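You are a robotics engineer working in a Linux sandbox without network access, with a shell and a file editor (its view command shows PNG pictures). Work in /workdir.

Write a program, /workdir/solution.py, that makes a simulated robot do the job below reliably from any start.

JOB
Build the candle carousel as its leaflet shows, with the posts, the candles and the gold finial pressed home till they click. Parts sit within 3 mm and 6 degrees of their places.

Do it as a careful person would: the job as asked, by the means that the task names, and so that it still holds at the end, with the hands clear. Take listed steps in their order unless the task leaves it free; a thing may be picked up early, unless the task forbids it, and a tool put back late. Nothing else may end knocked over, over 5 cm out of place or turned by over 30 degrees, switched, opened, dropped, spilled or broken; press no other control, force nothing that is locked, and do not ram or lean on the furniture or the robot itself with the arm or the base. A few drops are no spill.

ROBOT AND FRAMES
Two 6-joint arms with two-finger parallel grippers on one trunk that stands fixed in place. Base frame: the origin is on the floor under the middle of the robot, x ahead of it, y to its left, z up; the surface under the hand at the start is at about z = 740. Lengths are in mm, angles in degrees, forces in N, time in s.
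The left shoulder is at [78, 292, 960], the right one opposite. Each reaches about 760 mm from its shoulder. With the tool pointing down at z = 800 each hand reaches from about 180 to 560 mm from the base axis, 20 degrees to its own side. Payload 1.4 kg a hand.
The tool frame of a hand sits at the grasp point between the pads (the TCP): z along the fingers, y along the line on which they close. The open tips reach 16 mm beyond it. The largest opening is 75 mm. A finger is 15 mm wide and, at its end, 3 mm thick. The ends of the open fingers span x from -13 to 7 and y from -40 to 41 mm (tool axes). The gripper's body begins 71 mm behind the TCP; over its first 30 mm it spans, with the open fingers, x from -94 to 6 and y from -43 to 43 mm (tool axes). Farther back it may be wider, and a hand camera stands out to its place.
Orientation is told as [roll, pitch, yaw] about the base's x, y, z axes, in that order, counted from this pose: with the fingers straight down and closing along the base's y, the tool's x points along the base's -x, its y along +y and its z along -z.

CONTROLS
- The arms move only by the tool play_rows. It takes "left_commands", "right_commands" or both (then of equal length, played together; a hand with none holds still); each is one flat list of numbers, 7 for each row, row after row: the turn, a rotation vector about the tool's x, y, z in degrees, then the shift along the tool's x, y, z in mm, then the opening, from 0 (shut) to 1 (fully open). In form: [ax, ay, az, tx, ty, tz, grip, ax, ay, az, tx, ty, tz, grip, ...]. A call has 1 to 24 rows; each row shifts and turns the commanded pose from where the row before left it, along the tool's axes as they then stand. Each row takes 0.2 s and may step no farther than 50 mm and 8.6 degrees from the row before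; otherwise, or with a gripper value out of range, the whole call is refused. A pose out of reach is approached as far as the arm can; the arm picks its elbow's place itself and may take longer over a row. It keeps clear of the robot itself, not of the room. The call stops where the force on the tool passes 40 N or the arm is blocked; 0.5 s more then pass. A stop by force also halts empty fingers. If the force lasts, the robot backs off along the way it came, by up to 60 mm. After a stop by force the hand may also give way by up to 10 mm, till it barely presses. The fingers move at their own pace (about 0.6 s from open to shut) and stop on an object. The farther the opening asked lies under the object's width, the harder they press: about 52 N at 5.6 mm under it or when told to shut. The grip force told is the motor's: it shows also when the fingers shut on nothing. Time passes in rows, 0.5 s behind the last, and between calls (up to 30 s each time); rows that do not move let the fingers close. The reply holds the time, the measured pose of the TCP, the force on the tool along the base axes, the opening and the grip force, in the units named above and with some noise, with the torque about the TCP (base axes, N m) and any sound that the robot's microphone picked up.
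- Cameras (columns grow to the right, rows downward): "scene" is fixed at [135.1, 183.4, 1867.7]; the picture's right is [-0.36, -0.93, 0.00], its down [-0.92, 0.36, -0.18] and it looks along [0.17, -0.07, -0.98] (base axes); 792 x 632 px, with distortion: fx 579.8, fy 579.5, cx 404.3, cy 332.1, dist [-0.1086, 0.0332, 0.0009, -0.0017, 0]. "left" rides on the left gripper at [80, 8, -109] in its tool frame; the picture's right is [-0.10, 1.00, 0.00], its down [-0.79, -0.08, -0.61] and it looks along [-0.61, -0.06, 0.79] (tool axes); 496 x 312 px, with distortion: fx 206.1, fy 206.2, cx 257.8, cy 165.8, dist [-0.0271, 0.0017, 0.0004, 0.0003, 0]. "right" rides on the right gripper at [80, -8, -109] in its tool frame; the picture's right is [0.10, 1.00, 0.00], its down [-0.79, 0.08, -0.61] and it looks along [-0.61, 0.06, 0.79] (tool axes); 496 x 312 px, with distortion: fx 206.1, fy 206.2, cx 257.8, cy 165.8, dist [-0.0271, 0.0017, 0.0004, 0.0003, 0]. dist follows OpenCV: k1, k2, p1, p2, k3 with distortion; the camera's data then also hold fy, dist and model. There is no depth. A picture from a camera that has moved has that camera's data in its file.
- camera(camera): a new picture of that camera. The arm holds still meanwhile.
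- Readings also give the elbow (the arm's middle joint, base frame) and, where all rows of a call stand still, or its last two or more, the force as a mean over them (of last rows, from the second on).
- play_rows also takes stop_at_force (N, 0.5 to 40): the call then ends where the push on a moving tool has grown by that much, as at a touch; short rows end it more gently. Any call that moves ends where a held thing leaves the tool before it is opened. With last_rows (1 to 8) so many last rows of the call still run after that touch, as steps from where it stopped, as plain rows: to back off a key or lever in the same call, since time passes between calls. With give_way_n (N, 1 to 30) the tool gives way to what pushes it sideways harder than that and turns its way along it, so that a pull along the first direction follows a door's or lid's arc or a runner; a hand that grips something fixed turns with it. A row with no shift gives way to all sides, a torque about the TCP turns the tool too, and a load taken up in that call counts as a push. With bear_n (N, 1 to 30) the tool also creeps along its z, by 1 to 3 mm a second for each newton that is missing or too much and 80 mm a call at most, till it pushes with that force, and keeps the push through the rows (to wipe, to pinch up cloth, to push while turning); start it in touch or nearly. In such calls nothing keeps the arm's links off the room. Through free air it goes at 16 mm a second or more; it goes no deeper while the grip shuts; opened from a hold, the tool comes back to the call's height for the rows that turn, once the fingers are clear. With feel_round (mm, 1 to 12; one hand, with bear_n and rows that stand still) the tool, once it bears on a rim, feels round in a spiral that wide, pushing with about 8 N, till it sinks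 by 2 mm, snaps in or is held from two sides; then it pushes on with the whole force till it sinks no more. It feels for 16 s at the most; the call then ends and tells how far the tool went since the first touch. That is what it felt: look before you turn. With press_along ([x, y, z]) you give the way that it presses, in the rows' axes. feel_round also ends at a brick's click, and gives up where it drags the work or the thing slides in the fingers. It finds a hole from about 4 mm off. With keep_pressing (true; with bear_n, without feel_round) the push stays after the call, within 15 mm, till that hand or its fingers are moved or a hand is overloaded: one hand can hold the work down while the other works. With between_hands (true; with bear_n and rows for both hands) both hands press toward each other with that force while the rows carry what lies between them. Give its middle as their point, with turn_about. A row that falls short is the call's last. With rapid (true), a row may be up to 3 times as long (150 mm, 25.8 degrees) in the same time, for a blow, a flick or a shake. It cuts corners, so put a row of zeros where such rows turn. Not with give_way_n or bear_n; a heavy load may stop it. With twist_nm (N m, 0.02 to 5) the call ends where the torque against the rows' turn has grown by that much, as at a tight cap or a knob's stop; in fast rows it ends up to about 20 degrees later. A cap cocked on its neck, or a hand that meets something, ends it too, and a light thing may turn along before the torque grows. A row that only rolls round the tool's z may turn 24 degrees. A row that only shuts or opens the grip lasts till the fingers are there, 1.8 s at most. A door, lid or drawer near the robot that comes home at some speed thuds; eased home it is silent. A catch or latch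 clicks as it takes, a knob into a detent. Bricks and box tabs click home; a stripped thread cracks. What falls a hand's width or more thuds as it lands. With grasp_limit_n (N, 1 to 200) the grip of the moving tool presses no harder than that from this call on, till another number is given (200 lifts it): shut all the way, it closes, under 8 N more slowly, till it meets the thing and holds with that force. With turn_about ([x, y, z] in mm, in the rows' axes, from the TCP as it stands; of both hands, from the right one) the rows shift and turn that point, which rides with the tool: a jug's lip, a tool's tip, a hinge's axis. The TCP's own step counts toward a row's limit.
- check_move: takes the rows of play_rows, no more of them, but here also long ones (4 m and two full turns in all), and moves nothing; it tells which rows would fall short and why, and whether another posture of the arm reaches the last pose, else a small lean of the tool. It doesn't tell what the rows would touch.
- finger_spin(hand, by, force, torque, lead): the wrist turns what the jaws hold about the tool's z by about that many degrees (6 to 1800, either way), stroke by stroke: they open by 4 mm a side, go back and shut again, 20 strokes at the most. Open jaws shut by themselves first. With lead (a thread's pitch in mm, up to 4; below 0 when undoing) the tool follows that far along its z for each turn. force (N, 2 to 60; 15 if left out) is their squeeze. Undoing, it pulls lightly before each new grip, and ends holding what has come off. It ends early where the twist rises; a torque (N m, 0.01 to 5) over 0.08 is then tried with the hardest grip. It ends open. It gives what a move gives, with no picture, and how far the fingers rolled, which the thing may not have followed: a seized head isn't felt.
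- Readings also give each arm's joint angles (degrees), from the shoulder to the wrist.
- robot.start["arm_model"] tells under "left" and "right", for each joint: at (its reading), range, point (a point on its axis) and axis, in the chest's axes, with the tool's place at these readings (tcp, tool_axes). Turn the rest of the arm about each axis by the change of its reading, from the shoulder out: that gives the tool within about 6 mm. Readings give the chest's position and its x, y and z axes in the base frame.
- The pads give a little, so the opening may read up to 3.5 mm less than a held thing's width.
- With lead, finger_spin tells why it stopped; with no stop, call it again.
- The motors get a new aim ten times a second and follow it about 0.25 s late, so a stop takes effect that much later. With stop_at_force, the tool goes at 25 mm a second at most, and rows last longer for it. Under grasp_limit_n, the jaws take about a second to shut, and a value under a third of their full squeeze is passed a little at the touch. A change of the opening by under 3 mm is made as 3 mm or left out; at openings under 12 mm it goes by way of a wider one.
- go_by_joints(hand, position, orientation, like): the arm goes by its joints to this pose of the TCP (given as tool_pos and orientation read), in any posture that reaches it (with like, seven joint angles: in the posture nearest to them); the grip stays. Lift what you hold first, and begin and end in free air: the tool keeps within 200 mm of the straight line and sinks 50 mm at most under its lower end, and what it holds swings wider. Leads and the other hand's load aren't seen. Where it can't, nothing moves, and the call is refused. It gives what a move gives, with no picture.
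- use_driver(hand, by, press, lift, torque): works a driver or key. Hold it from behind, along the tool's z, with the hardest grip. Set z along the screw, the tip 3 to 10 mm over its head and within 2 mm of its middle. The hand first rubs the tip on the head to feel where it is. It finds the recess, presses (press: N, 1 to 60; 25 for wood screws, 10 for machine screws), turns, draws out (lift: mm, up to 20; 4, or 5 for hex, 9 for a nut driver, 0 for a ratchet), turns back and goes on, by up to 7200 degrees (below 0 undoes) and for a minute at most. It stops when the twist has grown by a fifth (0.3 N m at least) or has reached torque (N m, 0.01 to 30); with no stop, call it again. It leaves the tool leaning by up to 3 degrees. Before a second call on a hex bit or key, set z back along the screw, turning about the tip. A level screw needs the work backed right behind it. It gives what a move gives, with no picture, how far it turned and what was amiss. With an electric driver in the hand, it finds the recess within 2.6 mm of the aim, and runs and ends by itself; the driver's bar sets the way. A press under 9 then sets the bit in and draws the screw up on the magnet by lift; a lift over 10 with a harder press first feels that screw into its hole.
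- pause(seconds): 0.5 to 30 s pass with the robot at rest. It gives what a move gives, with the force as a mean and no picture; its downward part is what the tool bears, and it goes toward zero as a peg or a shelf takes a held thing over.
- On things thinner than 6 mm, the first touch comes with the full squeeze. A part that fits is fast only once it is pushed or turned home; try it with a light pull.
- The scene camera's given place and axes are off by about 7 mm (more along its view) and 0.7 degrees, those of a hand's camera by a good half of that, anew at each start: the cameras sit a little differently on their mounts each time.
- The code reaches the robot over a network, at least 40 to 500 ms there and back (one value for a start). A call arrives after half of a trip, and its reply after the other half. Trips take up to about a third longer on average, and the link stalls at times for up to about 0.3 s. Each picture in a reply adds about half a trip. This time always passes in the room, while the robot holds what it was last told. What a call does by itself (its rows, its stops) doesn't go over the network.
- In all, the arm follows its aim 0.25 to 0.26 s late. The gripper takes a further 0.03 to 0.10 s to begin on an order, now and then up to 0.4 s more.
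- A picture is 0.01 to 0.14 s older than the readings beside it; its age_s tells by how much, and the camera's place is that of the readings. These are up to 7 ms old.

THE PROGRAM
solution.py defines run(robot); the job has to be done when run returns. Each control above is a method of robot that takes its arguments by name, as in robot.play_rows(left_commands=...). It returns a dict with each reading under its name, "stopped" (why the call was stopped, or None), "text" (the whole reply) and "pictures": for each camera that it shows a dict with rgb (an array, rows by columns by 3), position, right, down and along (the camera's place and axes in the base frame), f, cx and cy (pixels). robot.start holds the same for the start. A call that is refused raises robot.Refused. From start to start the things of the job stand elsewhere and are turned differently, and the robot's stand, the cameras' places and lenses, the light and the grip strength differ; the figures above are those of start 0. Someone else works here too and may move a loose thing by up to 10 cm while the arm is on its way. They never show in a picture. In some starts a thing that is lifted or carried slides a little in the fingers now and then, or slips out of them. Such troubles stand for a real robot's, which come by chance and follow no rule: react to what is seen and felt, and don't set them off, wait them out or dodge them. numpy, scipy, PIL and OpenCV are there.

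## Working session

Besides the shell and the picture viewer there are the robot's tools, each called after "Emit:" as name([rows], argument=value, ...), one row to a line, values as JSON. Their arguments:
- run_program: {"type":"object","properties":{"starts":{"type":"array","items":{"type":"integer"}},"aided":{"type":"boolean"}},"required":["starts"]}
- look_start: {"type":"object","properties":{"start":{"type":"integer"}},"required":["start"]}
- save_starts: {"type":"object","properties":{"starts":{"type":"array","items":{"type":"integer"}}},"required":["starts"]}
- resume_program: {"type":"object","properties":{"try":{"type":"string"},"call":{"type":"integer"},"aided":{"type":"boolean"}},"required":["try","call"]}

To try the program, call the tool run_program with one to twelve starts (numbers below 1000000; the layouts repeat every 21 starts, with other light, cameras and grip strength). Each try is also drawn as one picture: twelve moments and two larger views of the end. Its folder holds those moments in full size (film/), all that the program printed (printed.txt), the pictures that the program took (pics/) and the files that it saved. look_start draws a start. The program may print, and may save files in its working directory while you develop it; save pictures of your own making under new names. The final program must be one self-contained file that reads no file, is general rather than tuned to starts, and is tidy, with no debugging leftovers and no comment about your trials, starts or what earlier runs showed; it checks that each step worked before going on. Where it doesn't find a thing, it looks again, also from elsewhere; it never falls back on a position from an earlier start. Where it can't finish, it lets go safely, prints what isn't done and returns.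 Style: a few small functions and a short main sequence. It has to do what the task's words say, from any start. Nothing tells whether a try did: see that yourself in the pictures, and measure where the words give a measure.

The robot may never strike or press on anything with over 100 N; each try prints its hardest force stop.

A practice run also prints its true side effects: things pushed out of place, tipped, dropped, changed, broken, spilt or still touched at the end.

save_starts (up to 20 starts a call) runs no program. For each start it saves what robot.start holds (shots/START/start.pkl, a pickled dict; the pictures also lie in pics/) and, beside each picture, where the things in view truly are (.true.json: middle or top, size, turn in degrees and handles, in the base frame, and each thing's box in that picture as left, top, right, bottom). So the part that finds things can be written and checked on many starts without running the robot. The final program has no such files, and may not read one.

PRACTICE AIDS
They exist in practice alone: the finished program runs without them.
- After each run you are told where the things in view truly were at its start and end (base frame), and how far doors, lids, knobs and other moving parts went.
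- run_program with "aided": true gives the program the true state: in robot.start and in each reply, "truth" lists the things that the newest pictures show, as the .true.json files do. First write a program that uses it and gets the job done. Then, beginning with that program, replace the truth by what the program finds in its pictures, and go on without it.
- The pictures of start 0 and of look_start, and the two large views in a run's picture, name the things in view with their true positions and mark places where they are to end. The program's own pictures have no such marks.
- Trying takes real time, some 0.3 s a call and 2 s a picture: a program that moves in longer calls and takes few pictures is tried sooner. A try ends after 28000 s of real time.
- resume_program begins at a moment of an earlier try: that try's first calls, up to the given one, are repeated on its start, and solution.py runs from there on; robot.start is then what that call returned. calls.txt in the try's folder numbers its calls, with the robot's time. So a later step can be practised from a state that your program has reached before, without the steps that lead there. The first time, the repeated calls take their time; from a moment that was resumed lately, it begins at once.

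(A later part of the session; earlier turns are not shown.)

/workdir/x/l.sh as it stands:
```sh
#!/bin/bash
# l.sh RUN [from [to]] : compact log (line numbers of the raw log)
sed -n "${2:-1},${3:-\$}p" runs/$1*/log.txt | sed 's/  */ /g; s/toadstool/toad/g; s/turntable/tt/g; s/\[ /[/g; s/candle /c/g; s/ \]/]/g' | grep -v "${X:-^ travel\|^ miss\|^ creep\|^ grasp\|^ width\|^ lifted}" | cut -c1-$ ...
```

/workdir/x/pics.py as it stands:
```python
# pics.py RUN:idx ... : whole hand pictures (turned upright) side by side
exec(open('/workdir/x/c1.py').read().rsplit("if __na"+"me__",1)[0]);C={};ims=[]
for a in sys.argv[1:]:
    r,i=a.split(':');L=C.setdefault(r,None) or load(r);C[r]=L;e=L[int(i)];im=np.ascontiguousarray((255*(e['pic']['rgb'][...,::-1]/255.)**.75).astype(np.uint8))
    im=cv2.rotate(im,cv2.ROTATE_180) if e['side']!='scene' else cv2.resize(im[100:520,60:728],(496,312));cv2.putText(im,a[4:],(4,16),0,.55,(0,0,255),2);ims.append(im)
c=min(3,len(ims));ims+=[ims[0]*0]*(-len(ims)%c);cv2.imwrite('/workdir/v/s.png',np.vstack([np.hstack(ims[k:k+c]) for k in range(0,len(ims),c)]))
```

```bash
cd /workdir && x/l.sh 032_start236 | head -150
```

```text
 survey scene 0 
 search base 0.52 None [465.43 -8.26 769.83]
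 search block 0.68 None [504.3 -259.3 749.78]
 search fan 0.00 None [581.96 230.98 752.16]
 search tt 0.52 None [317. 326.02 825.62]
 search bridge 0.57 None [231.8 43.19 746.22]
 search toad 1 0.75 None [496.14 210.67 763.01]
 search toad 2 0.72 None [570.17 232.79 762.86]
 search tree 0.86 None [254.84 210.54 771.16]
 search finial 0.66 None [314.82 192.53 751.01]
 search post 1 0.00 0 0
 search post 2 0.00 0 0
 search c1 0.00 0 0
 search c2 0.00 0 0
 search c3 0.00 0 0
 search c4 0.00 0 0
 spin of base 85 0.59 next 0.22
 survey scene 1 
 search base 0.52 None [465.31 -8.21 769.86]
 search block 0.70 None [499.24 -257.03 749.21]
 search fan 0.78 None [322.4 -374.87 751.02]
 search tt 0.44 None [314.21 326.54 826.43]
 search bridge 0.58 None [229.9 41.72 746.38]
 search toad 1 0.73 None [495.14 209.42 762.95]
 search toad 2 0.72 None [569.1 231.52 762.9]
 search tree 0.85 None [253.79 209.44 771.14]
 search finial 0.64 None [313.7 191.42 750.98]
 search post 1 0.00 0 0
 search post 2 0.00 0 0
 search c1 0.00 0 0
 search c2 0.00 0 0
 search c3 0.00 0 0
 search c4 0.00 0 0
 spin of base -85 0.58 next 0.21
 survey left 2 base 0.26, block 0.31, fan 0.12, tt 0.16, bridge 0.36, toad 1 0.38, finial 0.24
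 search base 0.00 0 0
 search block 0.00 0 0
 spin of fan -13 0.20 next 0.00
 search fan 0.01 None [479.72 -302.63 771.94]
 search tt 0.00 0 0
 search bridge 0.00 0 0
 search toad 1 0.00 0 0
 search finial 0.00 0 0
 search fan 0.01 None [479.72 -302.63 771.94]
 search tt 0.00 0 0
 search post 1 0.01 block [439.89 -225.82 842.11]
 search post 2 0.01 block [439.89 -225.82 842.11]
 search c1 0.71 block [475.27 -200.32 764.2]
 search c2 0.70 block [536.24 -263.65 772.79]
 search c3 0.40 block [531.89 -320.68 783.21]
 search c4 0.10 None None
 survey right 3 base 0.88, block 0.98, toad 1 0.72, toad 2 0.92, c1 0.94, c2 0.00, c3 0.00
 search c2 0.78 block [468.25 -265.54 780.97]
 search c3 0.73 block [472.25 -325.59 781.01]
 search fan 0.00 0 0
 search tt 0.06 None [572.52 -262.21 829.43]
 search post 1 0.77 block [531.64 -321.71 817.81]
 search post 2 0.74 block [528.18 -261.5 817.83]
 search c4 0.70 block [465.55 -205.27 781.06]
 survey right 4 base 0.85, block 0.99, bridge 1.00, post 1 0.78, post 2 0.85, c3 0.96, c4 0.96
 search fan 0.89 None [316.87 -377.87 751.83]
 search tt 0.00 0 0
 survey right 5 base 0.93, toad 1 0.90, toad 2 0.83, tree 0.73, finial 0.76
 search tt 0.53 None [311.39 325.9 828.99]
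 survey scene 6 base 0.91, block 0.93, fan 0.96, tt 0.55, bridge 0.91, toad 1 0.86, toad 2 0.87, post 1 0.61, post 2 0.47, c1 0.78, c2 0.80, c3 0.78, c4 0.74
 spin of base 0 0.69 next 0.18
tt 110 left 20 t 88.1
 look 7 tt 0.10 0.0/0.0
TROUBLE the tt is not where it was 
 survey left 8 base 0.09, block 0.09, tt 0.04, bridge 0.03, toad 1 0.00, toad 2 0.15, tree 0.00, finial 0.03, post 1 0.10, post 2 0.11, c1 0.85, c2 0.00, c4 0.00
 search base 0.11 None [512.73 3.34 760.67]
 search block 0.02 None [498.07 -23.36 752.64]
 search tt 0.04 None [493.66 -40.32 766.44]
 search bridge 0.00 0 0
 search toad 1 0.35 None [605.67 -238.83 753.89]
 search toad 2 0.35 None [605.67 -238.83 753.89]
 search tree 0.03 None [443.47 38.47 755.27]
 search finial 0.21 None None
 search post 1 0.05 None [522.39 -6.5 748.55]
 search post 2 0.05 None [522.39 -6.5 748.55]
 search c2 0.00 None None
 search c4 0.00 None None
 search base 0.11 None [512.73 3.34 760.67]
 search tt 0.04 None [493.66 -40.32 766.44]
 search bridge 0.00 0 0
 search toad 1 0.35 None [605.67 -238.83 753.89]
 search toad 2 0.35 None [605.67 -238.83 753.89]
 search tree 0.03 None [443.47 38.47 755.27]
 search finial 0.21 None None
 survey scene 9 block 0.92, fan 0.95, post 1 0.58, post 2 0.47, c1 0.78, c2 0.80, c3 0.78, c4 0.77
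 search base 0.53 None [455.19 -4.52 768.71]
 search tt 0.35 None [310.23 326.75 829.11]
 search bridge 0.56 None [225.2 37.69 746.62]
 search toad 1 0.73 None [491.23 204.4 762.94]
 search toad 2 0.72 None [565.22 226.22 762.96]
 search tree 0.83 None [249.79 204.85 770.86]
 search finial 0.67 None [309.65 187.15 750.99]
 spin of base -85 0.60 next 0.21
 survey scene 10 base 0.91, block 0.91, fan 0.95, bridge 0.85, toad 1 0.86, toad 2 0.84, tree 0.85, finial 0.74, post 1 0.58, post 2 0.49, c1 0.78, c2 0.80, c3 0.78, c4 0
 search tt 0.34 None [310. 326.66 829.16]
 spin of base 0 0.68 next 0.18
 survey right 11 base 0.97, toad 1 0.91, toad 2 0.84, tree 0.75, finial 0.69
 search tt 0.52 None [310.21 327.56 829.12]
tt 109 left 30 t 169.0
 look 12 tt 0.13 0.0/0.0
TROUBLE the tt is not where it was 
 survey left 13 base 0.09, block 0.18, tt 0.12, toad 1 0.00, toad 2 0.32, post 2 0.09, c1 1.00
 search base 0.15 None [511.58 2.7 760.2]
 search block 0.02 None [495.64 -16.65 749.28]
 search tt 0.02 None [486.19 -37.01 765.95]
 search toad 1 0.31 None [597.43 -231.99 753.75]
 search toad 2 0.31 None [597.43 -231.99 753.75]
 search post 2 0.06 None [529.89 -20.83 749.17]
 search base 0.15 None [511.58 2.7 760.2]
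 search tt 0.02 None [486.19 -37.01 765.95]
 search toad 1 0.31 None [597.43 -231.99 753.75]
 survey scene 14 block 0.90, fan 0.95, bridge 0.82, toad 2 0.84, tree 0.91, finial 0.76, post 1 0.57, post 2 0.49, c1 0.78, c2 0.80, c3 0.78, c4 0.77
 search base 0.53 None [454.61 -4.52 768.56]
 search tt 0.45 None [309.44 326.78 829.12]
 search toad 1 0.73 None [490.92 204.57 762.94]
 spin of base -85 0.58 next 0.22
 survey scene 15 base 0.90, block 0.92, fan 0.95, tt 0.54, bridge 0.84, toad 1 0.86, toad 2 0.84, tree 0.91, finial 0.74, post 1 0.55, post 2 0.42, c1 0.78, c2 0.80, c3 0
 spin of base 0 0.69 next 0.19
tt 103 right 60 t 214.7
 look 16 tt 0.92 2.3/0.5
 look 17 tt 0.91 0.4/0.1
 look 18 tt 0.89 1.1/1.0
 in hand [0.13 -0.74 -0.8 0.14 -0.09 -0.25]
 look 19 tt 0.90 0.3/0.3
 try tt (-0.5, 0) 74
 look 20 tt 0.91 0.2/0.1
 look 21 base 0.93 1.4/0.2, tt 0.90 0.1/0.1
 look 22 tt 0.90 0.1/0.1
 hover [-3.67 -0.45 31.95] tilt 0.7 F [0. -0. 1.] t 268.3 
 look 23 tt 0.89 0.1/0.1
 drop [-3.88 -0.67 27.44] tilt 1.0 F [0. 1. 1.] t 270.9 
 sink [-3.07 -0.31 22.09] tilt 0.8 F [0. 1. 0.] t 273.5 
 sink [-2.32 -0.87 -0.7] tilt 0.5 F [-1. -1. 5.] t 276.8 
 look 24 base 0.90 1.2/0.1, tt 0.92 0.1/0.1
 in [-0.42 -0.36 0.29] tilt 0.4 F [-2. -0. -1.] t 278.0 
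 spin of tt -32 0.23 next 0.17
 look 25 base 0.95 0.8/0.1, tt 0.89 1.9/1.6
 seated tt [0.62 -0.47 0.24 0.51 0.21 0.04] clicked False True
 survey scene 26 base 0.91, block 0.92, fan 0.94, bridge 0.83, toad 1 0.86, toad 2 0.84, tree 0.91, finial 0.74, tt 0.54, post 1 0.60, post 2 0.52, c1 0.78, c2 0.80, c3 0
 spin of base 0 0.67 next 0.21
toad 2 110 left 46 t 284.9
 look 27 toad 2 0.41 0.0/0.0
TROUBLE the toad 2 is not where it was 
 survey left 28 base 0.06, toad 1 0.05, toad 2 0.48, tt 0.07
 search base 0.00 0 0
```

```bash
cd /workdir && cat src/g_world.py src/k_find.py
```

```text
# ---------------------------------------------------------------- what is known of the world

def doubts(shift, tilt=0.0, spin=0.0):
    """Standard deviations of a nudge: shift in mm (one or three), tilt and spin in degrees."""
    return np.r_[np.ones(3) * shift, np.array([tilt, tilt, spin]) * DEG]


# The shares of its outline at which a thing counts as found, and as glimpsed.
FOUND, GLIMPSED = 0.45, 0.3
SCENE_DOUBT = doubts(8, 0.7, 0.7)
PLAY = np.array([0.08, 0.06, 0.07, 0.08, 0.06, 0.1]) * DEG


def kind(name):
    return name.split()[0]


class World:
    """A Kalman filter over the poses of parts and cameras and the errors of the arms.

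    Every frame has a parent, an anchor pose in it and a nudge to that pose, which is part of the state."""

    def __init__(self, start):
        self.state, self.covariance = np.zeros(0), np.zeros((0, 0))
        self.rows, self.parent, self.anchor = {}, {}, {}
        self.joints, self.hands, self.stated_mount, self.handled = {}, {}, {}, set()
        self.tints = {camera: [] for camera in start["pictures"]}
        for camera, data in start["pictures"].items():
            Picture(data, self.tints[camera])
        self.put("scene camera", None, stated_pose(start["pictures"]["scene"]), SCENE_DOUBT)
        for side in SIDES:
            model = start["arm_model"][side]
            tool = pose(model["tcp"] + 960 * UP, turn(turn_of(np.array(model["tool_axes"]).T @ DOWNWARD)) @ DOWNWARD)
            self.stated_mount[side] = inv(tool) @ stated_pose(start["pictures"][side])
            self.put(side + " shoulder", None, pose(SHOULDERS[side] - 8 * UP, ry(-0.8 * DEG)), doubts([18, 12, 6], 0.5))
            self.reset(side + " offsets", np.array([1, 1, 1, 4, 3.5, 3.5]) * DEG)
            self.reset(side + " sag", np.array([0, 0.5, 0.5, 0.8, 0, 0]) * DEG)
            self.reset(side + " play", PLAY)
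            self.put(side, side + " shoulder", np.eye(4), doubts(1.5, 0.2, 0.2))
            self.put(side + " camera", side, self.stated_mount[side], doubts(3.5, 0.4, 0.4))
            self.joints[side] = inverse(tool_reading(start, side))
            self.hands[side] = hand_shape(side, start[side + "_opening"])

    def reset(self, name, deviations):
        if name not in self.rows:
            self.rows[name] = np.arange(6) + len(self.state)
            self.state, self.covariance = np.pad(self.state, (0, 6)), np.pad(self.covariance, (0, 6))
        rows = self.rows[name]
        self.state[rows] = self.covariance[rows] = self.covariance[:, rows] = 0
        self.covariance[rows, rows] = deviations ** 2

    def loosen(self, name, deviations, pivot=np.zeros(3), axes=np.eye(3)):
        """Doubts a pose more, along some axes; the thing is taken to turn about the pivot, given from its origin."""
        spread = np.kron(np.eye(2), axes) * deviations
        spread[:3, 3:] = np.cross(pivot, spread[3:, 3:].T).T
        self.covariance[np.ix_(self.rows[name], self.rows[name])] += spread @ spread.T

    def put(self, name, parent, local, deviations):
        self.parent[name], self.anchor[name] = parent, local
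        self.reset(name, deviations)

    def arm_moved(self, side, joints):
        """Takes new joint angles; the farther the arm went, the less is known of the play in its joints."""
        kept = np.exp(-np.abs(joints - self.joints[side]).max() / (6 * DEG))
        rows = self.rows[side + " play"]
        self.state[rows] *= kept
        self.covariance[rows] *= kept
        self.covariance[:, rows] *= kept
        self.loosen(side + " play", PLAY * np.sqrt(1 - kept ** 2))
        self.joints[side] = joints

    def bend(self, side, q, state):
        part = [state[self.rows[side + name]] for name in (" offsets", " play", " sag")]
        return part[0] + part[1] + part[2] * leverage(q)

    def pose(self, name, state=None):
        if name is None:
            return np.eye(4)
        state = self.state if state is None else state
        local = nudged(self.anchor[name], state[self.rows[name]])
        if name in SIDES:
            local = forward(self.joints[name] + self.bend(name, self.joints[name], state)) @ local
        return self.pose(self.parent[name], state) @ local

    def relative(self, frame, name, state=None):
        return inv(self.pose(frame, state)) @ self.pose(name, state)

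    def solve(self, side, T):
        """Joint readings at which the tool truly has pose T."""
        flange = inv(self.pose(side + " shoulder")) @ T @ inv(nudged(self.anchor[side], self.state[self.rows[side]]))
        q = inverse(flange)
        return q - self.bend(side, q, self.state)

    def tool_at(self, side, q):
        """The tool's true pose at these joint readings."""
        return self.pose(side + " shoulder") @ forward(q + self.bend(side, q, self.state)) \
            @ nudged(self.anchor[side], self.state[self.rows[side]])

    def chain(self, name):
        if name is None:
            return []
        errors = [name + part for part in (" offsets", " play", " sag")] if name in SIDES else []
        return [name] + errors + self.chain(self.parent[name])

    def sensitivity(self, frame, name, state, about):
        """The nudge from the pose `about` to the pose of name in frame, and its derivative by the state."""
        now = gap(about, self.relative(frame, name, state))
        slope = np.zeros((6, len(state)))
        for block in set(self.chain(frame)) ^ set(self.chain(name)):
            for row in self.rows[block]:
                if self.covariance[row, row] > 0:
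                    moved = state.copy()
                    moved[row] += 1e-4
                    slope[:, row] = (gap(about, self.relative(frame, name, moved)) - now) * 1e4
        return now, slope

    def spread(self, frame, name):
        slope = self.sensitivity(frame, name, self.state, self.relative(frame, name))[1]
        return slope @ self.covariance @ slope.T

    def learn(self, frame, name, measured, information, pull):
        """Takes in a measurement of the pose of name in frame."""
        state = self.state
        for _ in range(3):
            off, slope = self.sensitivity(frame, name, state, measured)
            shared = self.covariance @ slope.T
            gain = shared @ np.linalg.inv(np.eye(6) + information @ slope @ shared)
            before, state = state, self.state + gain @ (pull - information @ (off + slope @ (self.state - state)))
            if np.abs(slope[3:] @ (state - before)).max() < 0.3 * DEG:
                break
        self.state = state
        self.covariance -= gain @ information @ shared.T
        self.covariance = (self.covariance + self.covariance.T) / 2

    def things(self):
        return [name for name in self.parent if kind(name) in SHAPES]

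    def shape(self, name):
        return self.hands[name] if name in SIDES else SHAPES[kind(name)]

    def children(self, parent):
        return [name for name in self.things() if self.parent[name] == parent]

    def occupied(self, parent, place):
        return any(np.linalg.norm(self.anchor[name][:3, 3] - place) < 8 for name in self.children(parent))

    def forget(self, name):
        for child in self.children(name):
            self.forget(child)
        del self.parent[name]

    def bodies(self, camera, *but):
        """The shapes of the arms and of all things but some, with their poses in a camera."""
        eye = inv(self.pose(camera))
        bodies = [(self.shape(name), self.pose(name)) for name in self.things() + list(SIDES) if name not in but]
        for side in SIDES if camera == "scene camera" else ():
            capsules = links(self.joints[side], self.pose(side), side)
            bodies += [rod(*capsule) for capsule in (*capsules, (capsules[2][1], SHOULDERS[side], 48))]
        return [(shape, eye @ T) for shape, T in bodies]

    def riders(self, name):
        return [other for other in self.things() if name in self.chain(other)[1:]]

    def exposure(self, picture, camera, name):
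        """How much of a thing should lie within a picture, with nothing in front of it."""
        seen = carry(self.relative(camera, name), self.shape(name).skin)
        bare = first_hit(self.bodies(camera, name), unit(seen))[0] > np.linalg.norm(seen, axis=1) - 3
        return np.mean(bare & picture.inside(picture.project(seen)) & (seen[:, 2] > 15))

    def fit(self, picture, camera, name):
        """Fits a thing's outline to a picture, near where it is believed to be."""
        return fit_outline(picture, self.shape(name), self.relative(camera, name), self.spread(camera, name),
                           self.bodies(camera, name), self.pose(camera)[2, :3])

    def allow_slip(self, name):
        """Doubts a thing's pose by as much as it may have slid since it was last seen."""
        parent = self.parent[name]
        if parent in SIDES:
            up, across = unit(self.pose(parent)[2, :3] * [1, 0, 1]), np.array([0, 1, 0])
            self.loosen(name, np.r_[1.2, 0.3, 4, np.array([1, 6, 1]) * DEG],
                        -self.anchor[name][:3, 3], np.c_[np.cross(across, up), across, up])
        elif parent is None:
            self.loosen(name, doubts([3, 3, 0], 0, 3))
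        elif name in ("turntable", "fan"):
            self.loosen(name, doubts(0.15, 0.8, 3))

    def follow_slide(self, picture, camera, name):
        """Follows a long part that has slid far down through the fingers, which its straight sides would hide."""
        anchor, firm, scores = self.anchor[name], self.covariance.copy(), {}
        self.allow_slip(name)
        for slide in range(0, 49, 12):
            self.anchor[name] = anchor @ pose(-slide * UP)
            fit = self.fit(picture, camera, name)
            scores[slide] = (fit[3] if fit else 0) - 0.08 * bool(slide)
        slide = max(scores, key=lambda slide: scores[slide] * (slide == 0 or scores[slide] > FOUND))
        if slide: log('   SLID', name, slide, scores)  #D
        self.anchor[name] = anchor @ pose(-slide * UP)
        if not slide:
            self.covariance = firm

    def observe(self, picture, camera, name):
        """Learns from a thing in a picture. Gives the share of its outline that was found, None if out of view.

        The thing is taken to have slid only if the picture clearly says so."""
        firm, spread = self.covariance.copy(), self.spread(camera, name)
        unmoved = self.parent[name] in SIDES and self.fit(picture, camera, name)
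        self.allow_slip(name)
        fit = self.fit(picture, camera, name)
        if unmoved and (not fit or fit[3] < unmoved[3] + 0.06):
            fit, self.covariance = unmoved, firm
        if fit and fit[3] >= FOUND:
            off = gap(fit[0], self.relative(camera, name))
            if evidence(off, self.spread(camera, name), *fit[1:3]) < evidence(off, spread, *fit[1:3]) + 2.5:
                self.covariance = firm
            self.learn(camera, name, *fit[:3])
        else:
            self.covariance = firm
        return fit and fit[3]


def evidence(off, spread, information, pull):
    """How well a measurement agrees with a belief that lies off from it by so much, as a logarithm."""
    blend, slope = np.eye(6) + spread @ information, pull - information @ off
    return (pull + slope) @ off / 2 + (slope @ np.linalg.solve(blend, spread @ slope) - np.linalg.slogdet(blend)[1]) / 2


# ---------------------------------------------------------------- finding things

# How a thing shows from afar: its main paint, the height of that patch on its axis and its size; after how many
# degrees it looks the same when upright; and the tilts at which it can rest.
Patch = namedtuple("Patch", "paint height size period tilts")
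PATCHES = {
    "base": Patch(WALNUT, 16, 55, 180, (0,)),
    "block": Patch(PINE, 20, 45, 180, (0,)),
    "fan": Patch(RED, 22, 10, 45, (0,)),
    "turntable": Patch(PINE, 8, 30, 0, (0, 106)),
    "bridge": Patch(GREEN, 10, 50, 180, (0,)),
    "post": Patch(PINE, 66, 35, 0, (90,)),
    "candle": Patch(RED, 32, 16, 0, (90,)),
    "toadstool": Patch(RED, 36, 10, 0, (0, 77, 160)),
    "tree": Patch(GREEN, 30, 11, 0, (0, 95)),
    "finial": Patch(BRASS, 14, 8, 0, (84, 0, 126)),
}
Guess = namedtuple("Guess", "parent local deviations odds")
ALIKE = np.eye(5)
ALIKE[BRASS, [WALNUT, PINE]] = ALIKE[PINE, BRASS] = 0.7
FIELD = np.mgrid[150:701:4, -640:721:4].transpose(1, 2, 0)
BIG = ["base", "block", "fan", "turntable", "bridge"]
# The radii between which a round thing shows how it is turned.
MARKED = {"base": (60, 98), "turntable": (28, 38), "fan": (0, 80)}
# The score at which a search has found a thing.
SURE = 0.36


def resting(name, tilt, yaw, place, floor=TABLE):
    """The pose of a thing that rests on a level surface, with its patch over place."""
    R = rz(yaw) @ ry(tilt * DEG)
    foot = np.r_[place[:2] - PATCHES[kind(name)].height * R[:2, 2], floor - (SHAPES[kind(name)].extent @ R[2]).min()]
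    return pose(foot, R)


def over_table(picture, eye):
    """A mask over the field of the places that lie within the table as a picture shows it."""
    seen = carry(eye, np.dstack([FIELD, np.full(FIELD.shape[:2], TABLE)]).reshape(-1, 3))
    pixels = picture.project(seen).reshape(FIELD.shape)
    grey = (look_up(picture.paints[PALE], pixels) > 0.5) & (abs(look_up(picture.rgb[..., 1], pixels) - 0.95) < 0.3)
    grey = cv2.erode(np.uint8(grey & picture.inside(pixels)), np.ones((5, 5)))
    if grey.any():
        cv2.fillConvexPoly(grey, cv2.convexHull(cv2.findNonZero(grey)), 1)
    return cv2.dilate(grey, np.ones((13, 13)))


def floors(world, name):
    """The height of what a thing could rest on, over the field; only a part that was handled can be off the table."""
    heights = np.full(FIELD.shape[:2], TABLE)
    for support, radius, top in (("base", 100, 20), ("turntable", 53, 7.5)):
        if name in world.handled and kind(name) not in BIG and support in world.parent:
            P = world.pose(support)
            heights[(np.linalg.norm(FIELD - P[:2, 3], axis=2) < radius) & (P[2, 2] > 0.9)] = P[2, 3] + top
    return heights


def unexplained_patches(world, picture, camera, name):
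    """Places where the picture shows a thing's paint but nothing else is known to be, the strongest first.

    Each comes with the height of the floor under it."""
    patch, eye, floor = PATCHES[kind(name)], inv(world.pose(camera)), floors(world, name)
    level = (resting(name, patch.tilts[0], 0, np.zeros(2), 0) @ [0, 0, patch.height, 1])[2]
    spots = np.dstack([FIELD, floor + level])
    seen = carry(eye, spots.reshape(-1, 3))
    pixels = picture.project(seen)
    paint = look_up(picture.paints[patch.paint], pixels.reshape(FIELD.shape)).ravel()
    paint *= picture.inside(pixels) & (seen[:, 2] > 0.4 * np.linalg.norm(seen, axis=1))
    painted, hidden = np.flatnonzero(paint > 0.05), np.zeros(len(paint), np.uint8)
    sought = [] if world.parent.get(name) else [name, *world.riders(name)]
    far, known, _ = first_hit(world.bodies(camera, *sought), unit(seen[painted]))
    hidden[painted] = np.isin(known, (patch.paint, PLAIN)) | (far < np.linalg.norm(seen[painted], axis=1) + 6)
    hidden = cv2.dilate(hidden.reshape(FIELD.shape[:2]), np.ones((3, 3)))
    paint = paint.reshape(hidden.shape) * (1 - hidden) * over_table(picture, eye)
    near, wide = (gaussian_filter(paint, size / 4, mode="constant") for size in (patch.size, 2 * patch.size))
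    strength = near - wide
    peaks = (strength == maximum_filter(strength, 7)) & (strength > 0.035)
    best = np.argsort(-strength[peaks])[:6]
    return zip(spots[peaks][best], floor[peaks][best])


def seat_guesses(world, name):
    """The free seats and holes in which a part might stand."""
    homes = [(parent, seats) for names, parent, seats in STEPS if name in names and name in world.handled]
    if kind(name) in ("post", "candle"):
        homes.append(("block", [(*slot, 5) for slot in SLOTS]))
    for parent, seats in homes:
        deviations = doubts([0.7, 0.7, 0.4 if parent == "block" else 2], 1, 6 * (name == "fan"))
        for seat, spin in product(seats, (0, 15, 30) if name == "fan" else (0,)):
            if parent in world.parent and not world.occupied(parent, seat):
                yield Guess(parent, pose(seat, rz(spin * DEG)), deviations, 1.5)


def free_guesses(world, picture, camera, name):
    """The poses in which a thing might rest where a picture shows its paint."""
    patch, eye = PATCHES[kind(name)], world.pose(camera)[:3, 3]
    former = turn_of(world.pose(name)[:3, :3])[2] if world.riders(name) else 0
    for spot, floor in unexplained_patches(world, picture, camera, name):
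        for tilt in {*patch.tilts, 0} if name in world.handled else patch.tilts:
            period, spread = 360 if tilt else patch.period, 3 + patch.size / 7
            level = (resting(name, tilt, 0, spot, floor) @ [0, 0, patch.height, 1])[2]
            place = eye + (spot - eye) * (level - eye[2]) / (spot[2] - eye[2])
            deviations = doubts([spread, spread, 0.4], 2 * bool(tilt) + 0.1, 6 * bool(period))
            for yaw in former + (np.arange(0, max(period, 1), 15) - period / 2) * DEG:
                yield Guess(None, resting(name, tilt, yaw, place, floor), deviations,
                            1 if tilt == patch.tilts[0] else 0.95 if name in BIG else 0.8)


def likeness(picture, shape, T, others):
    """How well a shape at pose T in the camera is filled with its paints, and how colourless it is round it."""
    corners = picture.project(carry(T, shape.skin))
    low = np.maximum(corners.min(0) - 6, 0).astype(int)
    high = np.minimum(corners.max(0) + 6, picture.size - 1).astype(int)
    stride = 1 + int((high - low).max()) // 90
    rows, columns = np.mgrid[low[1]:high[1] + 1:stride, low[0]:high[0] + 1:stride]
    rays = picture.rays(np.c_[columns.ravel(), rows.ravel()])
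    far, paint, _ = (v.reshape(*rows.shape, -1)[..., 0] for v in first_hit([(shape, T)], rays))
    other = first_hit(others, rays)[0].reshape(rows.shape)
    inside = (far < other) & (paint < BLACK)
    distance = cv2.distanceTransform(np.uint8((paint < 0) & np.isinf(other)), cv2.DIST_L2, 3) * stride
    ring = (distance > 1.9) & (cv2.distanceTransform(np.uint8(paint < 0), cv2.DIST_L2, 3) * stride < 5 + stride)
    paints = picture.paints[:BLACK, rows, columns]
    filled = (ALIKE[paint[inside]] * paints[:, inside].T).max(1, initial=0).sum() / (inside.sum() + 3)
    return filled, 1 - paints[:, ring].max(0, initial=0).sum() / (ring.sum() + 3)


def search(world, picture, camera, name):
    """Looks for a thing all over a picture, and takes it into the world if it is found. Tells whether it was."""
    shape, eye, from_afar = SHAPES[kind(name)], inv(world.pose(camera)), camera == "scene camera"
    riders = [(world.shape(rider), world.relative(name, rider)) for rider in world.riders(name)]
    fixed = world.bodies(camera, name, *world.riders(name))
    doubted = lru_cache(lambda parent: world.spread(camera, parent))

    def staged(guess):
        frame = eye @ world.pose(guess.parent)
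        axes, lever, T = np.kron(np.eye(2), frame[:3, :3]), np.eye(6), frame @ guess.local
        lever[:3, 3:] = np.cross(np.eye(3), T[:3, 3] - frame[:3, 3]).T
        spread = axes * guess.deviations ** 2 @ axes.T + lever @ doubted(guess.parent) @ lever.T
        return T, spread, fixed + [(rider, T @ L) for rider, L in riders]

    def roughly(guess):
        T, spread, others = staged(guess)
        outline = Outline(picture, shape, T, others, eye[:3, 2], 4.0)
        return slide_to_match(picture, outline, T, spread)[1] if len(outline.points) >= 8 else -1

    def closely(guess):
        fit = fit_outline(picture, shape, *staged(guess), eye[:3, 2])
        others = fit and fixed + [(rider, fit[0] @ L) for rider, L in riders]
        return fit[3] * np.prod(likeness(picture, shape, fit[0], others)) if fit else 0, guess, fit

    def moved(guess, T, angle):
        """The guess, brought to where a fit has ended and turned on the spot."""
        P, height = inv(eye) @ T, PATCHES[kind(name)].height * UP
        R = rz(angle + turn_of(P[:3, :3] @ guess.local[:3, :3].T)[2]) @ guess.local[:3, :3]
        return guess._replace(local=pose(np.r_[(carry(P, height) - R @ height)[:2], guess.local[2, 3]], R))

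    guesses = [] if from_afar else list(seat_guesses(world, name))
    if not from_afar or name in world.handled or kind(name) not in ("post", "candle"):
        guesses += free_guesses(world, picture, camera, name)
    fits, taken = [], Counter()
    for guess in sorted(guesses, key=roughly, reverse=True):
        taken[guess.odds] += 1
        if taken[guess.odds] <= 5:
            fits.append(closely(guess))
    for score, guess, fit in sorted(fits, key=lambda option: -option[0])[:2]:
        if score > 0.12 and guess.parent is None:
            angles = (0, -12, 12) if guess.deviations[5] else (0,)
            fits += [closely(moved(guess, fit[0], angle * DEG)) for angle in angles]
    score, guess, fit = max(fits, key=lambda option: option[0] * option[1].odds * (option[0] > SURE), default=(0, 0, 0))
    log('   search', name, '%.2f' % max(score, *(f[0] for f in fits), 0) if score < SURE else '%.2f' % score, guess and guess[0], fit and carry(inv(eye) @ fit[0], shape.middle))  #D
    if score > SURE:
        world.put(name, guess.parent, guess.local, guess.deviations * ([1] if guess.parent else [20, 20, 1, 1, 1, 3]))
        world.learn(camera, name, *fit[:3])
    return score > SURE


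def find_spin(world, picture, camera, name, span):
    """Finds how a thing has turned about its own axis, by up to span degrees, from what stands out on it."""
    marks = [name] + [rider for rider in world.children(name) if kind(rider) in FIGURES]
    fixed, T = world.bodies(camera, *marks), world.relative(camera, name)
    angles, tallies = np.arange(-span, span + 1, 2.5) * DEG, []
    for angle in angles:
        bodies = [(world.shape(mark), T @ pose([0, 0, 0], rz(angle)) @ world.relative(name, mark)) for mark in marks]
        matches = []
        for body in bodies:
            outline = Outline(picture, *body, fixed + [other for other in bodies if other is not body], spacing=1.5)
            radius = np.hypot(*outline.points[:, :2].T)
            telling = (body is not bodies[0]) | (radius > MARKED[name][0]) & (radius < MARKED[name][1])
            matches += list(outline.contrast(picture, outline.pixels[:, None], 1.5)[0][telling, 0])
        tallies.append((sum(matches) / (len(matches) + 10), len(matches) + 10))
    scores, counts = np.transpose(tallies)
    best = np.argmax((scores - scores.max() / 2) * counts / counts.max() - 0.03 * (angles / angles[-1]) ** 2)
    log('   spin of', name, '%.0f' % (angles[best] / DEG), '%.2f' % scores[best], 'next %.2f' % np.max(scores, where=abs(angles - angles[best]) > 9 * DEG, initial=-1))  #D
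    if scores[best] > 0.15:
        world.anchor[name] = world.anchor[name] @ pose([0, 0, 0], rz(angles[best]))
        world.loosen(name, doubts(0, 0, 2), axes=world.anchor[name][:3, :3])
        for other in set(world.children(name)) - set(marks):
            world.anchor[other] = pose([0, 0, 0], rz(-angles[best])) @ world.anchor[other]
    return scores[best] > 0.15


def bridge_seat(end):
    """The bridge's pose on the base: at home (0), or with one end (1 or -1) lying on top of its peg."""
    R, hinge = ry(-6.2 * end * DEG), -end * np.r_[SOCKETS[0], 0]
    return pose(hinge - R @ hinge + 150 * UP, R)


def lifted_end(world):
    return round(9 * world.anchor["bridge"][2, 0])


def find_lifted_end(world, picture, camera):
    """Finds whether an end of the mounted bridge lies on top of its peg, if a picture clearly says so."""
    def assume(end):
        world.put("bridge", "base", bridge_seat(end), doubts(0.5, 0.5, 0.3))
        world.loosen("bridge", doubts(0, 0, 2.5 * abs(end)), -end * np.r_[SOCKETS[0], 0])
        fit = world.fit(picture, camera, "bridge")
        return fit[3] if fit else 0

    before = lifted_end(world)
    assume(max((0, 1, -1), key=lambda end: max(assume(end) + 0.2, 0.65) if end == before else assume(end)))
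    world.observe(picture, camera, "bridge")
    log('   lifted end', before, lifted_end(world))  #D
```

```bash
cd /workdir && cat src/l_shop.py src/m_work.py; cat x/ov.py x/t33.py
```

```text
# ---------------------------------------------------------------- looking round

class Trouble(Exception):
    """A step did not go as planned."""


THINGS = BIG + ["toadstool 1", "toadstool 2", "tree", "finial", "post 1", "post 2",
                "candle 1", "candle 2", "candle 3", "candle 4"]
# Places on the table at which a hand's camera is pointed in turn, to cover all that the arms can reach.
LOOKOUTS = [(440, 230), (480, -200), (400, 450), (330, 30), (560, 40), (330, -400), (570, 400), (570, -380), (260, 280)]
SAFE_HEIGHT = TABLE + 190


class Shop:
    """The robot at the table, with what it knows."""

    def __init__(self, robot):
        self.robot, self.world = robot, World(robot.start)
        self.arms = {side: Arm(robot, self.world, side) for side in SIDES}
        self.parked, self.hands_seen, self.clicked, self.faint = set(), set(), set(), set()
        self.last_seen, self.tried = {}, Counter()

    def travel(self, side, T, floor=TABLE, step=36.0):
        """Takes a hand and what it holds to pose T, round everything else; once above a floor, it stays above."""
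        world, arm = self.world, self.arms[side]
        held = world.children(side)
        load = carry(world.relative(side, held[0]), world.shape(held[0]).skin[::3]) if held else ()
        hand, reach = hand_shape(side, round(max(arm.opening, arm.width))), max(T[0, 3], arm.pose()[0, 3]) + 35
        aloft = Room(world, side, reach, floor).clearance(arm.pose(), hand, load) > 15
        way = Room(world, side, reach, floor if aloft else TABLE).route(arm.pose(), T, hand, load)
        if way is None:
            raise Trouble(f"the {side} hand has no free way")
        self.parked.discard(side)
        reply = arm.glide(way, step)
        log('   travel', side, len(way), 'err', gap(T, arm.pose())[:3], 't', reply['t'], heard(reply))  #D
        if reply["stopped"] or np.linalg.norm(gap(T, arm.pose())[:3]) > 25:
            arm.take_stand()
            raise Trouble(f"the {side} hand did not arrive")

    def try_travel(self, side, T):
        with suppress(Trouble):
            self.travel(side, T)
            return True
        return False

    def back_off(self, side):
        """Draws a hand away from the work: straight up if it holds a part, else the roomiest way."""
        arm, held = self.arms[side], self.world.children(side)
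        T, hand = arm.pose(), self.world.hands[side]
        room = Room(self.world, side, T[0, 3] + 35)
        ways = [(0, rise_from(held[0])), (0, 20)] if held else [(65, 0), (35, 35), (0, 60), (0, 35), (30, 0)]
        ends = [lifted(T @ pose([0, 0, -back]), up) for back, up in ways]
        narrows = [min(room.clearance(nudged(T, gap(T, X) * share), hand) for share in (0.3, 0.6, 1)) for X in ends]
        if max(narrows) > -50:
            arm.move(ends[np.argmax(np.minimum(narrows, 0 if held else 30))], step=12)

    def park(self, *sides):
        for side in sides:
            if side not in self.parked:
                bearing = (105 if side == "left" else -105) * DEG
                self.travel(side, pose(SHOULDERS[side] + rz(bearing) @ [290, 0, 75], facing(bearing, 15 * DEG)))
                self.parked.add(side)

    def use(self, side):
        """Clears the table for one arm."""
        self.park(*(other for other in SIDES if other != side))
        return self.arms[side]

    def view(self, point, distance, floor=TABLE):
        """Points one hand's camera at a place from about this distance. Gives that hand's side."""
        options = []
        for side in (side for side in SIDES if not self.world.children(side)):
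            room, hand = Room(self.world, side, 0, floor), hand_shape(side, 75)
            bearing = np.arctan2(*(point - SHOULDERS[side])[1::-1])
            for tilt, aside, farther in product((0, 12, 25, 40), (0, -25, 25, -50, 50), (1, 1.2, 1.5)):
                R, ray = (facing(bearing + aside * DEG, angle * DEG) for angle in (tilt, tilt + 20))
                T = pose(point - farther * distance * ray[:, 2] - R @ self.world.stated_mount[side][:3, 3], R)
                cost = abs(tilt - 20) + abs(aside) / 2 + 100 * farther + np.linalg.norm(point - SHOULDERS[side]) / 5
                options.append((cost, room, hand, T))
        for _, room, hand, T in sorted(options, key=lambda option: option[0]):
            if room.reserve(T)[1] > 8 and room.clearance(T, hand) > 22:
                arm = self.use(room.side)
                self.travel(room.side, T, floor)
                if arm.opening < 75:
                    arm.grip(75)
                return room.side
        raise Trouble("no hand can look there")

    def picture(self, side):
        """A picture from a hand's camera, or with side "scene" from the fixed one."""
        if side == "scene":
            return Picture(self.robot.camera(camera=side)["pictures"][side], self.world.tints[side])
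        picture, state = self.arms[side].picture(), (side, round(self.arms[side].width / 12))
        if state not in self.hands_seen:
            self.hands_seen.add(state)
            self.world.observe(picture, side + " camera", side)
        return picture

    def look(self, side, *names, spins=()):
        """Brings the poses of some things up to date. Gives, for those in view, the share that was found.

        spins tells which of them may have turned on the spot, and by how many degrees."""
        world, picture, camera, shares = self.world, self.picture(side), side + " camera", {}
        out, before = [], freeze(self)  #D
        for name in names:
            e, e2 = world.relative(camera, name), world.relative(world.parent[name], name)  #D
            if world.parent[name] == side and kind(name) in LONG:
                world.follow_slide(picture, camera, name)
            shares[name] = world.observe(picture, camera, name)
            if name in spins and find_spin(world, picture, camera, name, spins[name]):
                shares[name] = world.observe(picture, camera, name)
            if shares[name] is not None: out.append(f'{name} {shares[name]:.2f} ' + '%.1f/%.1f' % tuple(np.linalg.norm(carry(a, world.shape(name).middle) - carry(b, world.shape(name).middle)) for a, b in ((e, world.relative(camera, name)), (e2, world.relative(world.parent[name], name)))))  #D
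        snap(self, side, 'look', before=before, names=names, spins=spins); log('   look', len(LOG) - 1, ', '.join(out))  #D
        return {name: share for name, share in shares.items() if share is not None}

    def follow_up(self, picture, camera, name):
        """Looks for a thing that does not show as expected: it may have turned on the spot, or moved.

        A mounted part is given up only where a hand's camera shows what it sat on, and the seat empty."""
        world, parent, nearby = self.world, self.world.parent[name], camera != "scene camera"
        if kind(name) in FIGURES and parent == "turntable" and nearby:
            find_spin(world, picture, camera, parent, 180)
        elif name == "fan":
            find_spin(world, picture, camera, name, 23)
        found = world.observe(picture, camera, name)
        if found is None or found >= (0.25 if parent else FOUND):
            return
        if "base" in world.chain(parent):
            gone = found < 0.15 and world.exposure(picture, camera, name) > 0.6 \
                and (world.observe(picture, camera, parent) or 0) >= FOUND
        else:
            gone = not search(world, picture, camera, name) and found < 0.2 and not parent
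        if gone and nearby and not world.children(name):
            self.lose(name)

    def survey(self, side):
        """Checks everything that a camera shows, and looks for what is missing or has moved."""
        world, picture, camera = self.world, self.picture(side), side + " camera"
        before = freeze(self)  #D
        shares = {name: world.observe(picture, camera, name) for name in self.known()}
        log('   survey', side, len(LOG), ', '.join(f'{n} {f:.2f}' for n, f in shares.items() if f is not None))  #D
        if side != "scene" and world.parent.get("bridge") == "base" and (shares["bridge"] or 0) < 0.65 \
                and shares["base"] and shares["base"] >= FOUND and world.exposure(picture, camera, "bridge") > 0.35:
            find_lifted_end(world, picture, camera)
        for name, found in shares.items():
            if found is not None and found < FOUND and world.parent[name] not in SIDES and name not in self.clicked:
                self.follow_up(picture, camera, name)
        for name in self.missing():
            search(world, picture, camera, name)
        if side == "scene" and "base" in world.parent and set(world.children("base")) <= {"turntable"}:
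            find_spin(world, picture, camera, "base", 90)
            world.observe(picture, camera, "base")
        snap(self, side, 'survey', before=before)  #D

    def known(self):
        """The things whose places are known, each after what it stands on."""
        names = [name for name in THINGS if name in self.world.parent]
        return sorted(names, key=lambda name: len(self.world.chain(name)))

    def missing(self):
        return [name for name in THINGS if name not in self.world.parent]

    def lose(self, name):
        self.last_seen[name] = self.world.pose(name)[:2, 3]
        self.world.forget(name)

    def find_missing(self, first=()):
        """Looks from one place after the other until everything is found."""
        for point in [*(self.last_seen[name] for name in self.missing() if name in self.last_seen), *first, *LOOKOUTS]:
            if self.missing():
                with suppress(Trouble):
                    self.survey(self.view(np.r_[point, TABLE], 340, SAFE_HEIGHT))

    def take_stock(self):
        self.survey("scene")
        self.park(*SIDES)
        for name in self.world.children(None):
            self.lose(name)
        self.world.reset("scene camera", SCENE_DOUBT)
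        self.survey("scene")
        for point in LOOKOUTS[:2]:
            self.survey(self.view(np.r_[point, TABLE], 340, SAFE_HEIGHT))
        self.find_missing([self.world.pose("block")[:2, 3]] if "block" in self.world.parent else [])

    def inspect(self, name):
        """Looks closely at a thing that does not simply stand on the table, to be sure how it lies."""
        side = self.view(carry(self.world.pose(name), self.world.shape(name).middle), 200)
        self.lose(name)
        self.survey(side)
        if name not in self.world.parent:
            raise Trouble(f"the {name} is not where it was")


# ---------------------------------------------------------------- handling parts

class Handler(Shop):
    """Takes parts and puts them down."""

    def landmarks(self, name, foot=None):
        """The other things on the same foot as this one, or on a given foot; candles only beside what is not red."""
        foot, red = foot or self.world.chain(name)[-1], kind(name) in ("candle", "toadstool")
        return [other for other in self.known() if other != name and self.world.chain(other)[-1] == foot
                and (kind(other) != "candle" or other in self.clicked and not red)]

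    def held(self):
        """The part in the fingers, if any."""
        for side, arm in self.arms.items():
            for name in self.world.children(side):
                if arm.width > PARTS[kind(name)].width - 4.5:
                    return name
                print(f"the {name} slipped out of the fingers")
                log('SLIPPED', name, arm.pose()[:3, 3], heard(arm.reply))  #D
                self.lose(name)
        return None

    def reach_for(self, name, side, T):
        """Brings the open fingers round a part, to pose T as the part stands now."""
        world, arm = self.world, self.use(side)
        arm.opening, on_part = PARTS[kind(name)].width + GAPE, inv(world.pose(name)) @ T
        if arm.width > arm.opening + 8:
            arm.grip(arm.opening)
        room, hand = Room(world, side, T[0, 3] + 35), hand_shape(side, arm.opening)
        stands = [room.within_reach(lifted(T @ pose([0, 0, -back]), up))
                  for back, up in ((90, 0), (50, 40), (0, 75), (65, 0), (0, 50), (0, 35))]
        stands = (X for X in sorted(stands, key=lambda X: -min(room.clearance(X, hand), 15))
                  if room.route(X, T, hand) is not None and room.route(arm.pose(), X, hand) is not None)
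        self.travel(side, next(stands, lifted(T, LIFT)))
        shares = self.look(side, *self.landmarks(name), name, spins={"fan": 23})
        least = GLIMPSED if world.parent[name] or name in self.faint else FOUND
        if shares.get(name, max(shares.values(), default=0)) < least:
            if shares.get(name, 0) >= GLIMPSED:
                self.faint.add(name)
            raise Trouble(f"the {name} is not where it was")
        self.travel(side, world.pose(name) @ on_part, step=15)
        if self.look(side, *self.landmarks(name), name).get(name, 1) < 0.2:
            raise Trouble(f"the {name} is not between the fingers")
        if arm.settle(world.pose(name) @ on_part) > 6:
            raise Trouble(f"the fingers did not get round the {name}")

    def hold_as(self, name, side, middle, R, doubt=0.0):
        """Takes a part to be gripped at a point of the tool's frame, with its axes R known to within doubt degrees."""
        up = PARTS[kind(name)].height * R[:, 2]
        self.world.put(name, side, pose(middle * [1, 0, 1] - up, R), doubts(0))
        self.world.loosen(name, np.r_[0.7, 0.3, 0.7, np.hypot([0.5, 1.2, 0.5], doubt) * DEG], up)

    def close_on(self, name, side):
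        """Shuts the fingers, which centres the part between them and lays it flat against them.

        Tells by how many degrees it lay askew."""
        arm, part = self.arms[side], PARTS[kind(name)]
        arm.grip(0)
        log('   width', arm.width, arm.reply[side + '_grip_force'], heard(arm.reply))  #D
        if not -4 < arm.width - part.width < 2.5:
            arm.grip(part.width + GAPE)
            raise Trouble(f"the fingers did not close on the {name}")
        L, flat = self.world.relative(side, name), np.array([1, 0, 1])
        R = swing(L[:3, 2], unit(L[:3, 2] * flat)) @ L[:3, :3]
        if name == "bridge":
            R = swing(R[:, 0], unit(R[:, 0] * flat)) @ R
        self.hold_as(name, side, carry(L, part.height * UP), R)
        self.world.handled.add(name)
        return abs(np.arcsin(L[1, 2])) / DEG

    def find_hold(self, name, pitches=(0, -15, 15, -30, 30)):
        """Tries the ways in which a part can have turned in the fingers, and keeps the one that a picture shows."""
        world, side, options = self.world, self.world.parent[name], []
        picture, camera, L = self.picture(side), side + " camera", world.relative(side, name)
        middle, across = carry(L, PARTS[kind(name)].height * UP), np.cross([0, 1, 0], L[:3, 2])
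        for pitch, skew in product(pitches, (0, -15, 15, -30, 30)):
            way = middle, ry(pitch * DEG) @ turn(skew * DEG * across) @ L[:3, :3], 5 * bool(skew)
            self.hold_as(name, side, *way)
            world.allow_slip(name)
            fit = world.fit(picture, camera, name)
            options.append(((fit[3] if fit else 0) - 0.003 * (abs(pitch) + abs(skew)), way))
        score, way = max(options, key=lambda option: option[0])
        log('   find hold', '%.2f' % score, '%.2f' % options[0][0], turn_of(way[1] @ L[:3, :3].T) / DEG)  #D
        self.hold_as(name, side, *(way if score > 0.55 else options[0][1]))
        world.allow_slip(name)
        if name == "fan":
            find_spin(world, picture, camera, name, 23)
        if (world.observe(picture, camera, name) or 0) < GLIMPSED:
            raise Trouble(f"the {name} sits badly in the fingers")

    def check_grip(self, name):
        if self.held() != name:
            raise Trouble(f"the {name} is lost")

    def check_hold(self, name, *others, spins=()):
        """Makes sure that a part is still in the fingers and finds how it sits there. Gives the others' shares."""
        self.check_grip(name)
        shares = self.look(self.world.parent[name], *others, name, spins=spins)
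        if shares.pop(name, 1) < FOUND:
            self.find_hold(name)
        return shares

    def take(self, name, grip):
        self.tried[name, grip.side, grip.lean] += 1
        self.reach_for(name, grip.side, grip.pick)
        askew, arm = self.close_on(name, grip.side), self.arms[grip.side]
        clear = self.world.pose(name)[2, 3] + lift_for(name)
        arm.move(lifted(arm.pose(), lift_for(name)), step=10)
        log('   lifted', arm.width, 'askew %.0f' % askew, heard(arm.reply))  #D
        self.check_grip(name)
        if askew > 7:
            self.find_hold(name, pitches=[0])
        self.check_hold(name, spins={"fan": 23})
        log('   in hand', D(gap(self.world.anchor[name], self.world.relative(grip.side, name))))  #D
        if (short := clear - self.world.pose(name)[2, 3]) > 10:
            arm.move(lifted(arm.pose(), short), step=10)
            self.check_hold(name)

    def let_go(self, name, side, parent, local, deviations):
        """Opens the fingers on a part that now rests at a pose in its parent, and draws the hand back."""
        self.arms[side].relax()
        self.arms[side].grip(PARTS[kind(name)].width + GAPE)
        self.world.put(name, parent, local, deviations)
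        self.back_off(side)

    def carrying(self, name, S, T):
        """The tool's pose, turned as near to T as can be, that gives the held part the place and the axis of S."""
        L = self.world.relative(self.world.parent[name], name)
        R = T[:3, :3] @ L[:3, :3]
        R = swing(R[:, 2], S[:3, 2]) @ R
        if name == "bridge":
            R = swing(R[:, 0], S[:3, 0] * np.sign(S[:3, 0] @ R[:, 0])) @ R
        return pose(S[:3, 3], R) @ inv(L)

    def set_down(self, name, poses):
        """Puts the held part on the table, in the first of these poses that the hand can give it."""
        side = self.world.parent[name]
        arm = self.arms[side]
        for P in poses:
            T = placing(self.world, name, P, 25)[1]
            if T is not None and self.try_travel(side, lifted(T, 25)):
                break
        else:
            raise Trouble(f"there is no place for the {name}")
        with suppress(Trouble):
            self.check_hold(name)
        self.check_grip(name)
        arm.follow(arm.line(lifted(self.carrying(name, P, T), -3), 4))
        here = self.world.pose(name)
        rest = pose(np.r_[here[:2, 3], P[2, 3]], swing(here[:3, 2], P[:3, 2]) @ here[:3, :3])
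        self.let_go(name, side, None, rest, doubts([4, 4, 0.4], 0.2 if P[2, 2] > 0.7 else 2, 5))
        self.look(side, name)

    def put_aside(self, name):
        """Puts the held part on the table, if possible so that it can be taken again in one of the usual ways."""
        poses = list(free_poses(self.world, name))
        self.set_down(name, chain((P for P in poses if any(holds(self.world, name, P, LIFT))), poses))
# ov.py RUN name idx... : outline of a thing as believed after the look
exec(open('/workdir/x/t8.py').read().split("if __name__=='__main__':\n    W=")[0])
L=load(sys.argv[1]);n=sys.argv[2].replace('_',' ');ims=[]
for i in map(int,sys.argv[3:]):
    e=L[i];pic=Picture(e['pic'],list(e['tints']));C=inv(e['cam'])
    oth=[(hand_shape(k,round(e['opening'][k]*4)/4) if k in SIDES else SHAPES[kind(k)],C@P) for k,P in e['poses'].items() if k!=n]
    im=draw(pic,SHAPES[kind(n)],C@e['poses'][n],oth,box=380,up=e['cam'][2,:3]);cv2.putText(im,str(i),(4,16),0,.55,(0,0,255),2)
    o=np.zeros((380,380,3),np.uint8);o[:im.shape[0],:im.shape[1]]=im[:380,:380];ims.append(o)
cv2.imwrite('/workdir/v/s.png',np.hstack(ims))
exec(open('/workdir/x/t8.py').read().split("if __name__=='__main__':\n    W=")[0])
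def log(*a): pass
def at(run,i):
    e=load(run)[i];W=World(start(0));Wv,A,rest=pickle.loads(e['before']);vars(W).update(Wv)
    for s in SIDES: W.hands[s]=hand_shape(s,round(A[s]['width']*4)/4)
    return e,W,Picture(e['pic'],list(e['tints'])),e['side']+' camera'
if __name__=='__main__':
  for run,i,n in [('030_start223',118,'bridge'),('030_start223',131,'bridge'),('030_start223',138,'bridge'),('030_start223',152,'bridge'),('030_start224',124,'tree'),('030_start224',134,'tree'),('030_start224',136,'tree'),('030_start224',136,'toadstool 1')]:
    e,W,pic,cam=at(run,i);print(run,i,n,'%.2f'%W.exposure(pic,cam,n))
  for i in (125,127,129,131,136,143,161):
    e,W,pic,cam=at('030_start223',i)
    if 'finial' in W.parent: W.forget('finial')
    for n in ('base','block'): W.observe(pic,cam,n)
    ok=search(W,pic,cam,'finial');print(i,ok,ok and (W.pose('finial')[:3,2],W.observe(pic,cam,'finial')))
```

```bash
cd /workdir && python3 x/pics.py 032_start236:2 032_start236:7 032_start236:8 032_start236:12 2>&1 | tail -3
```

```text
(no output)
```

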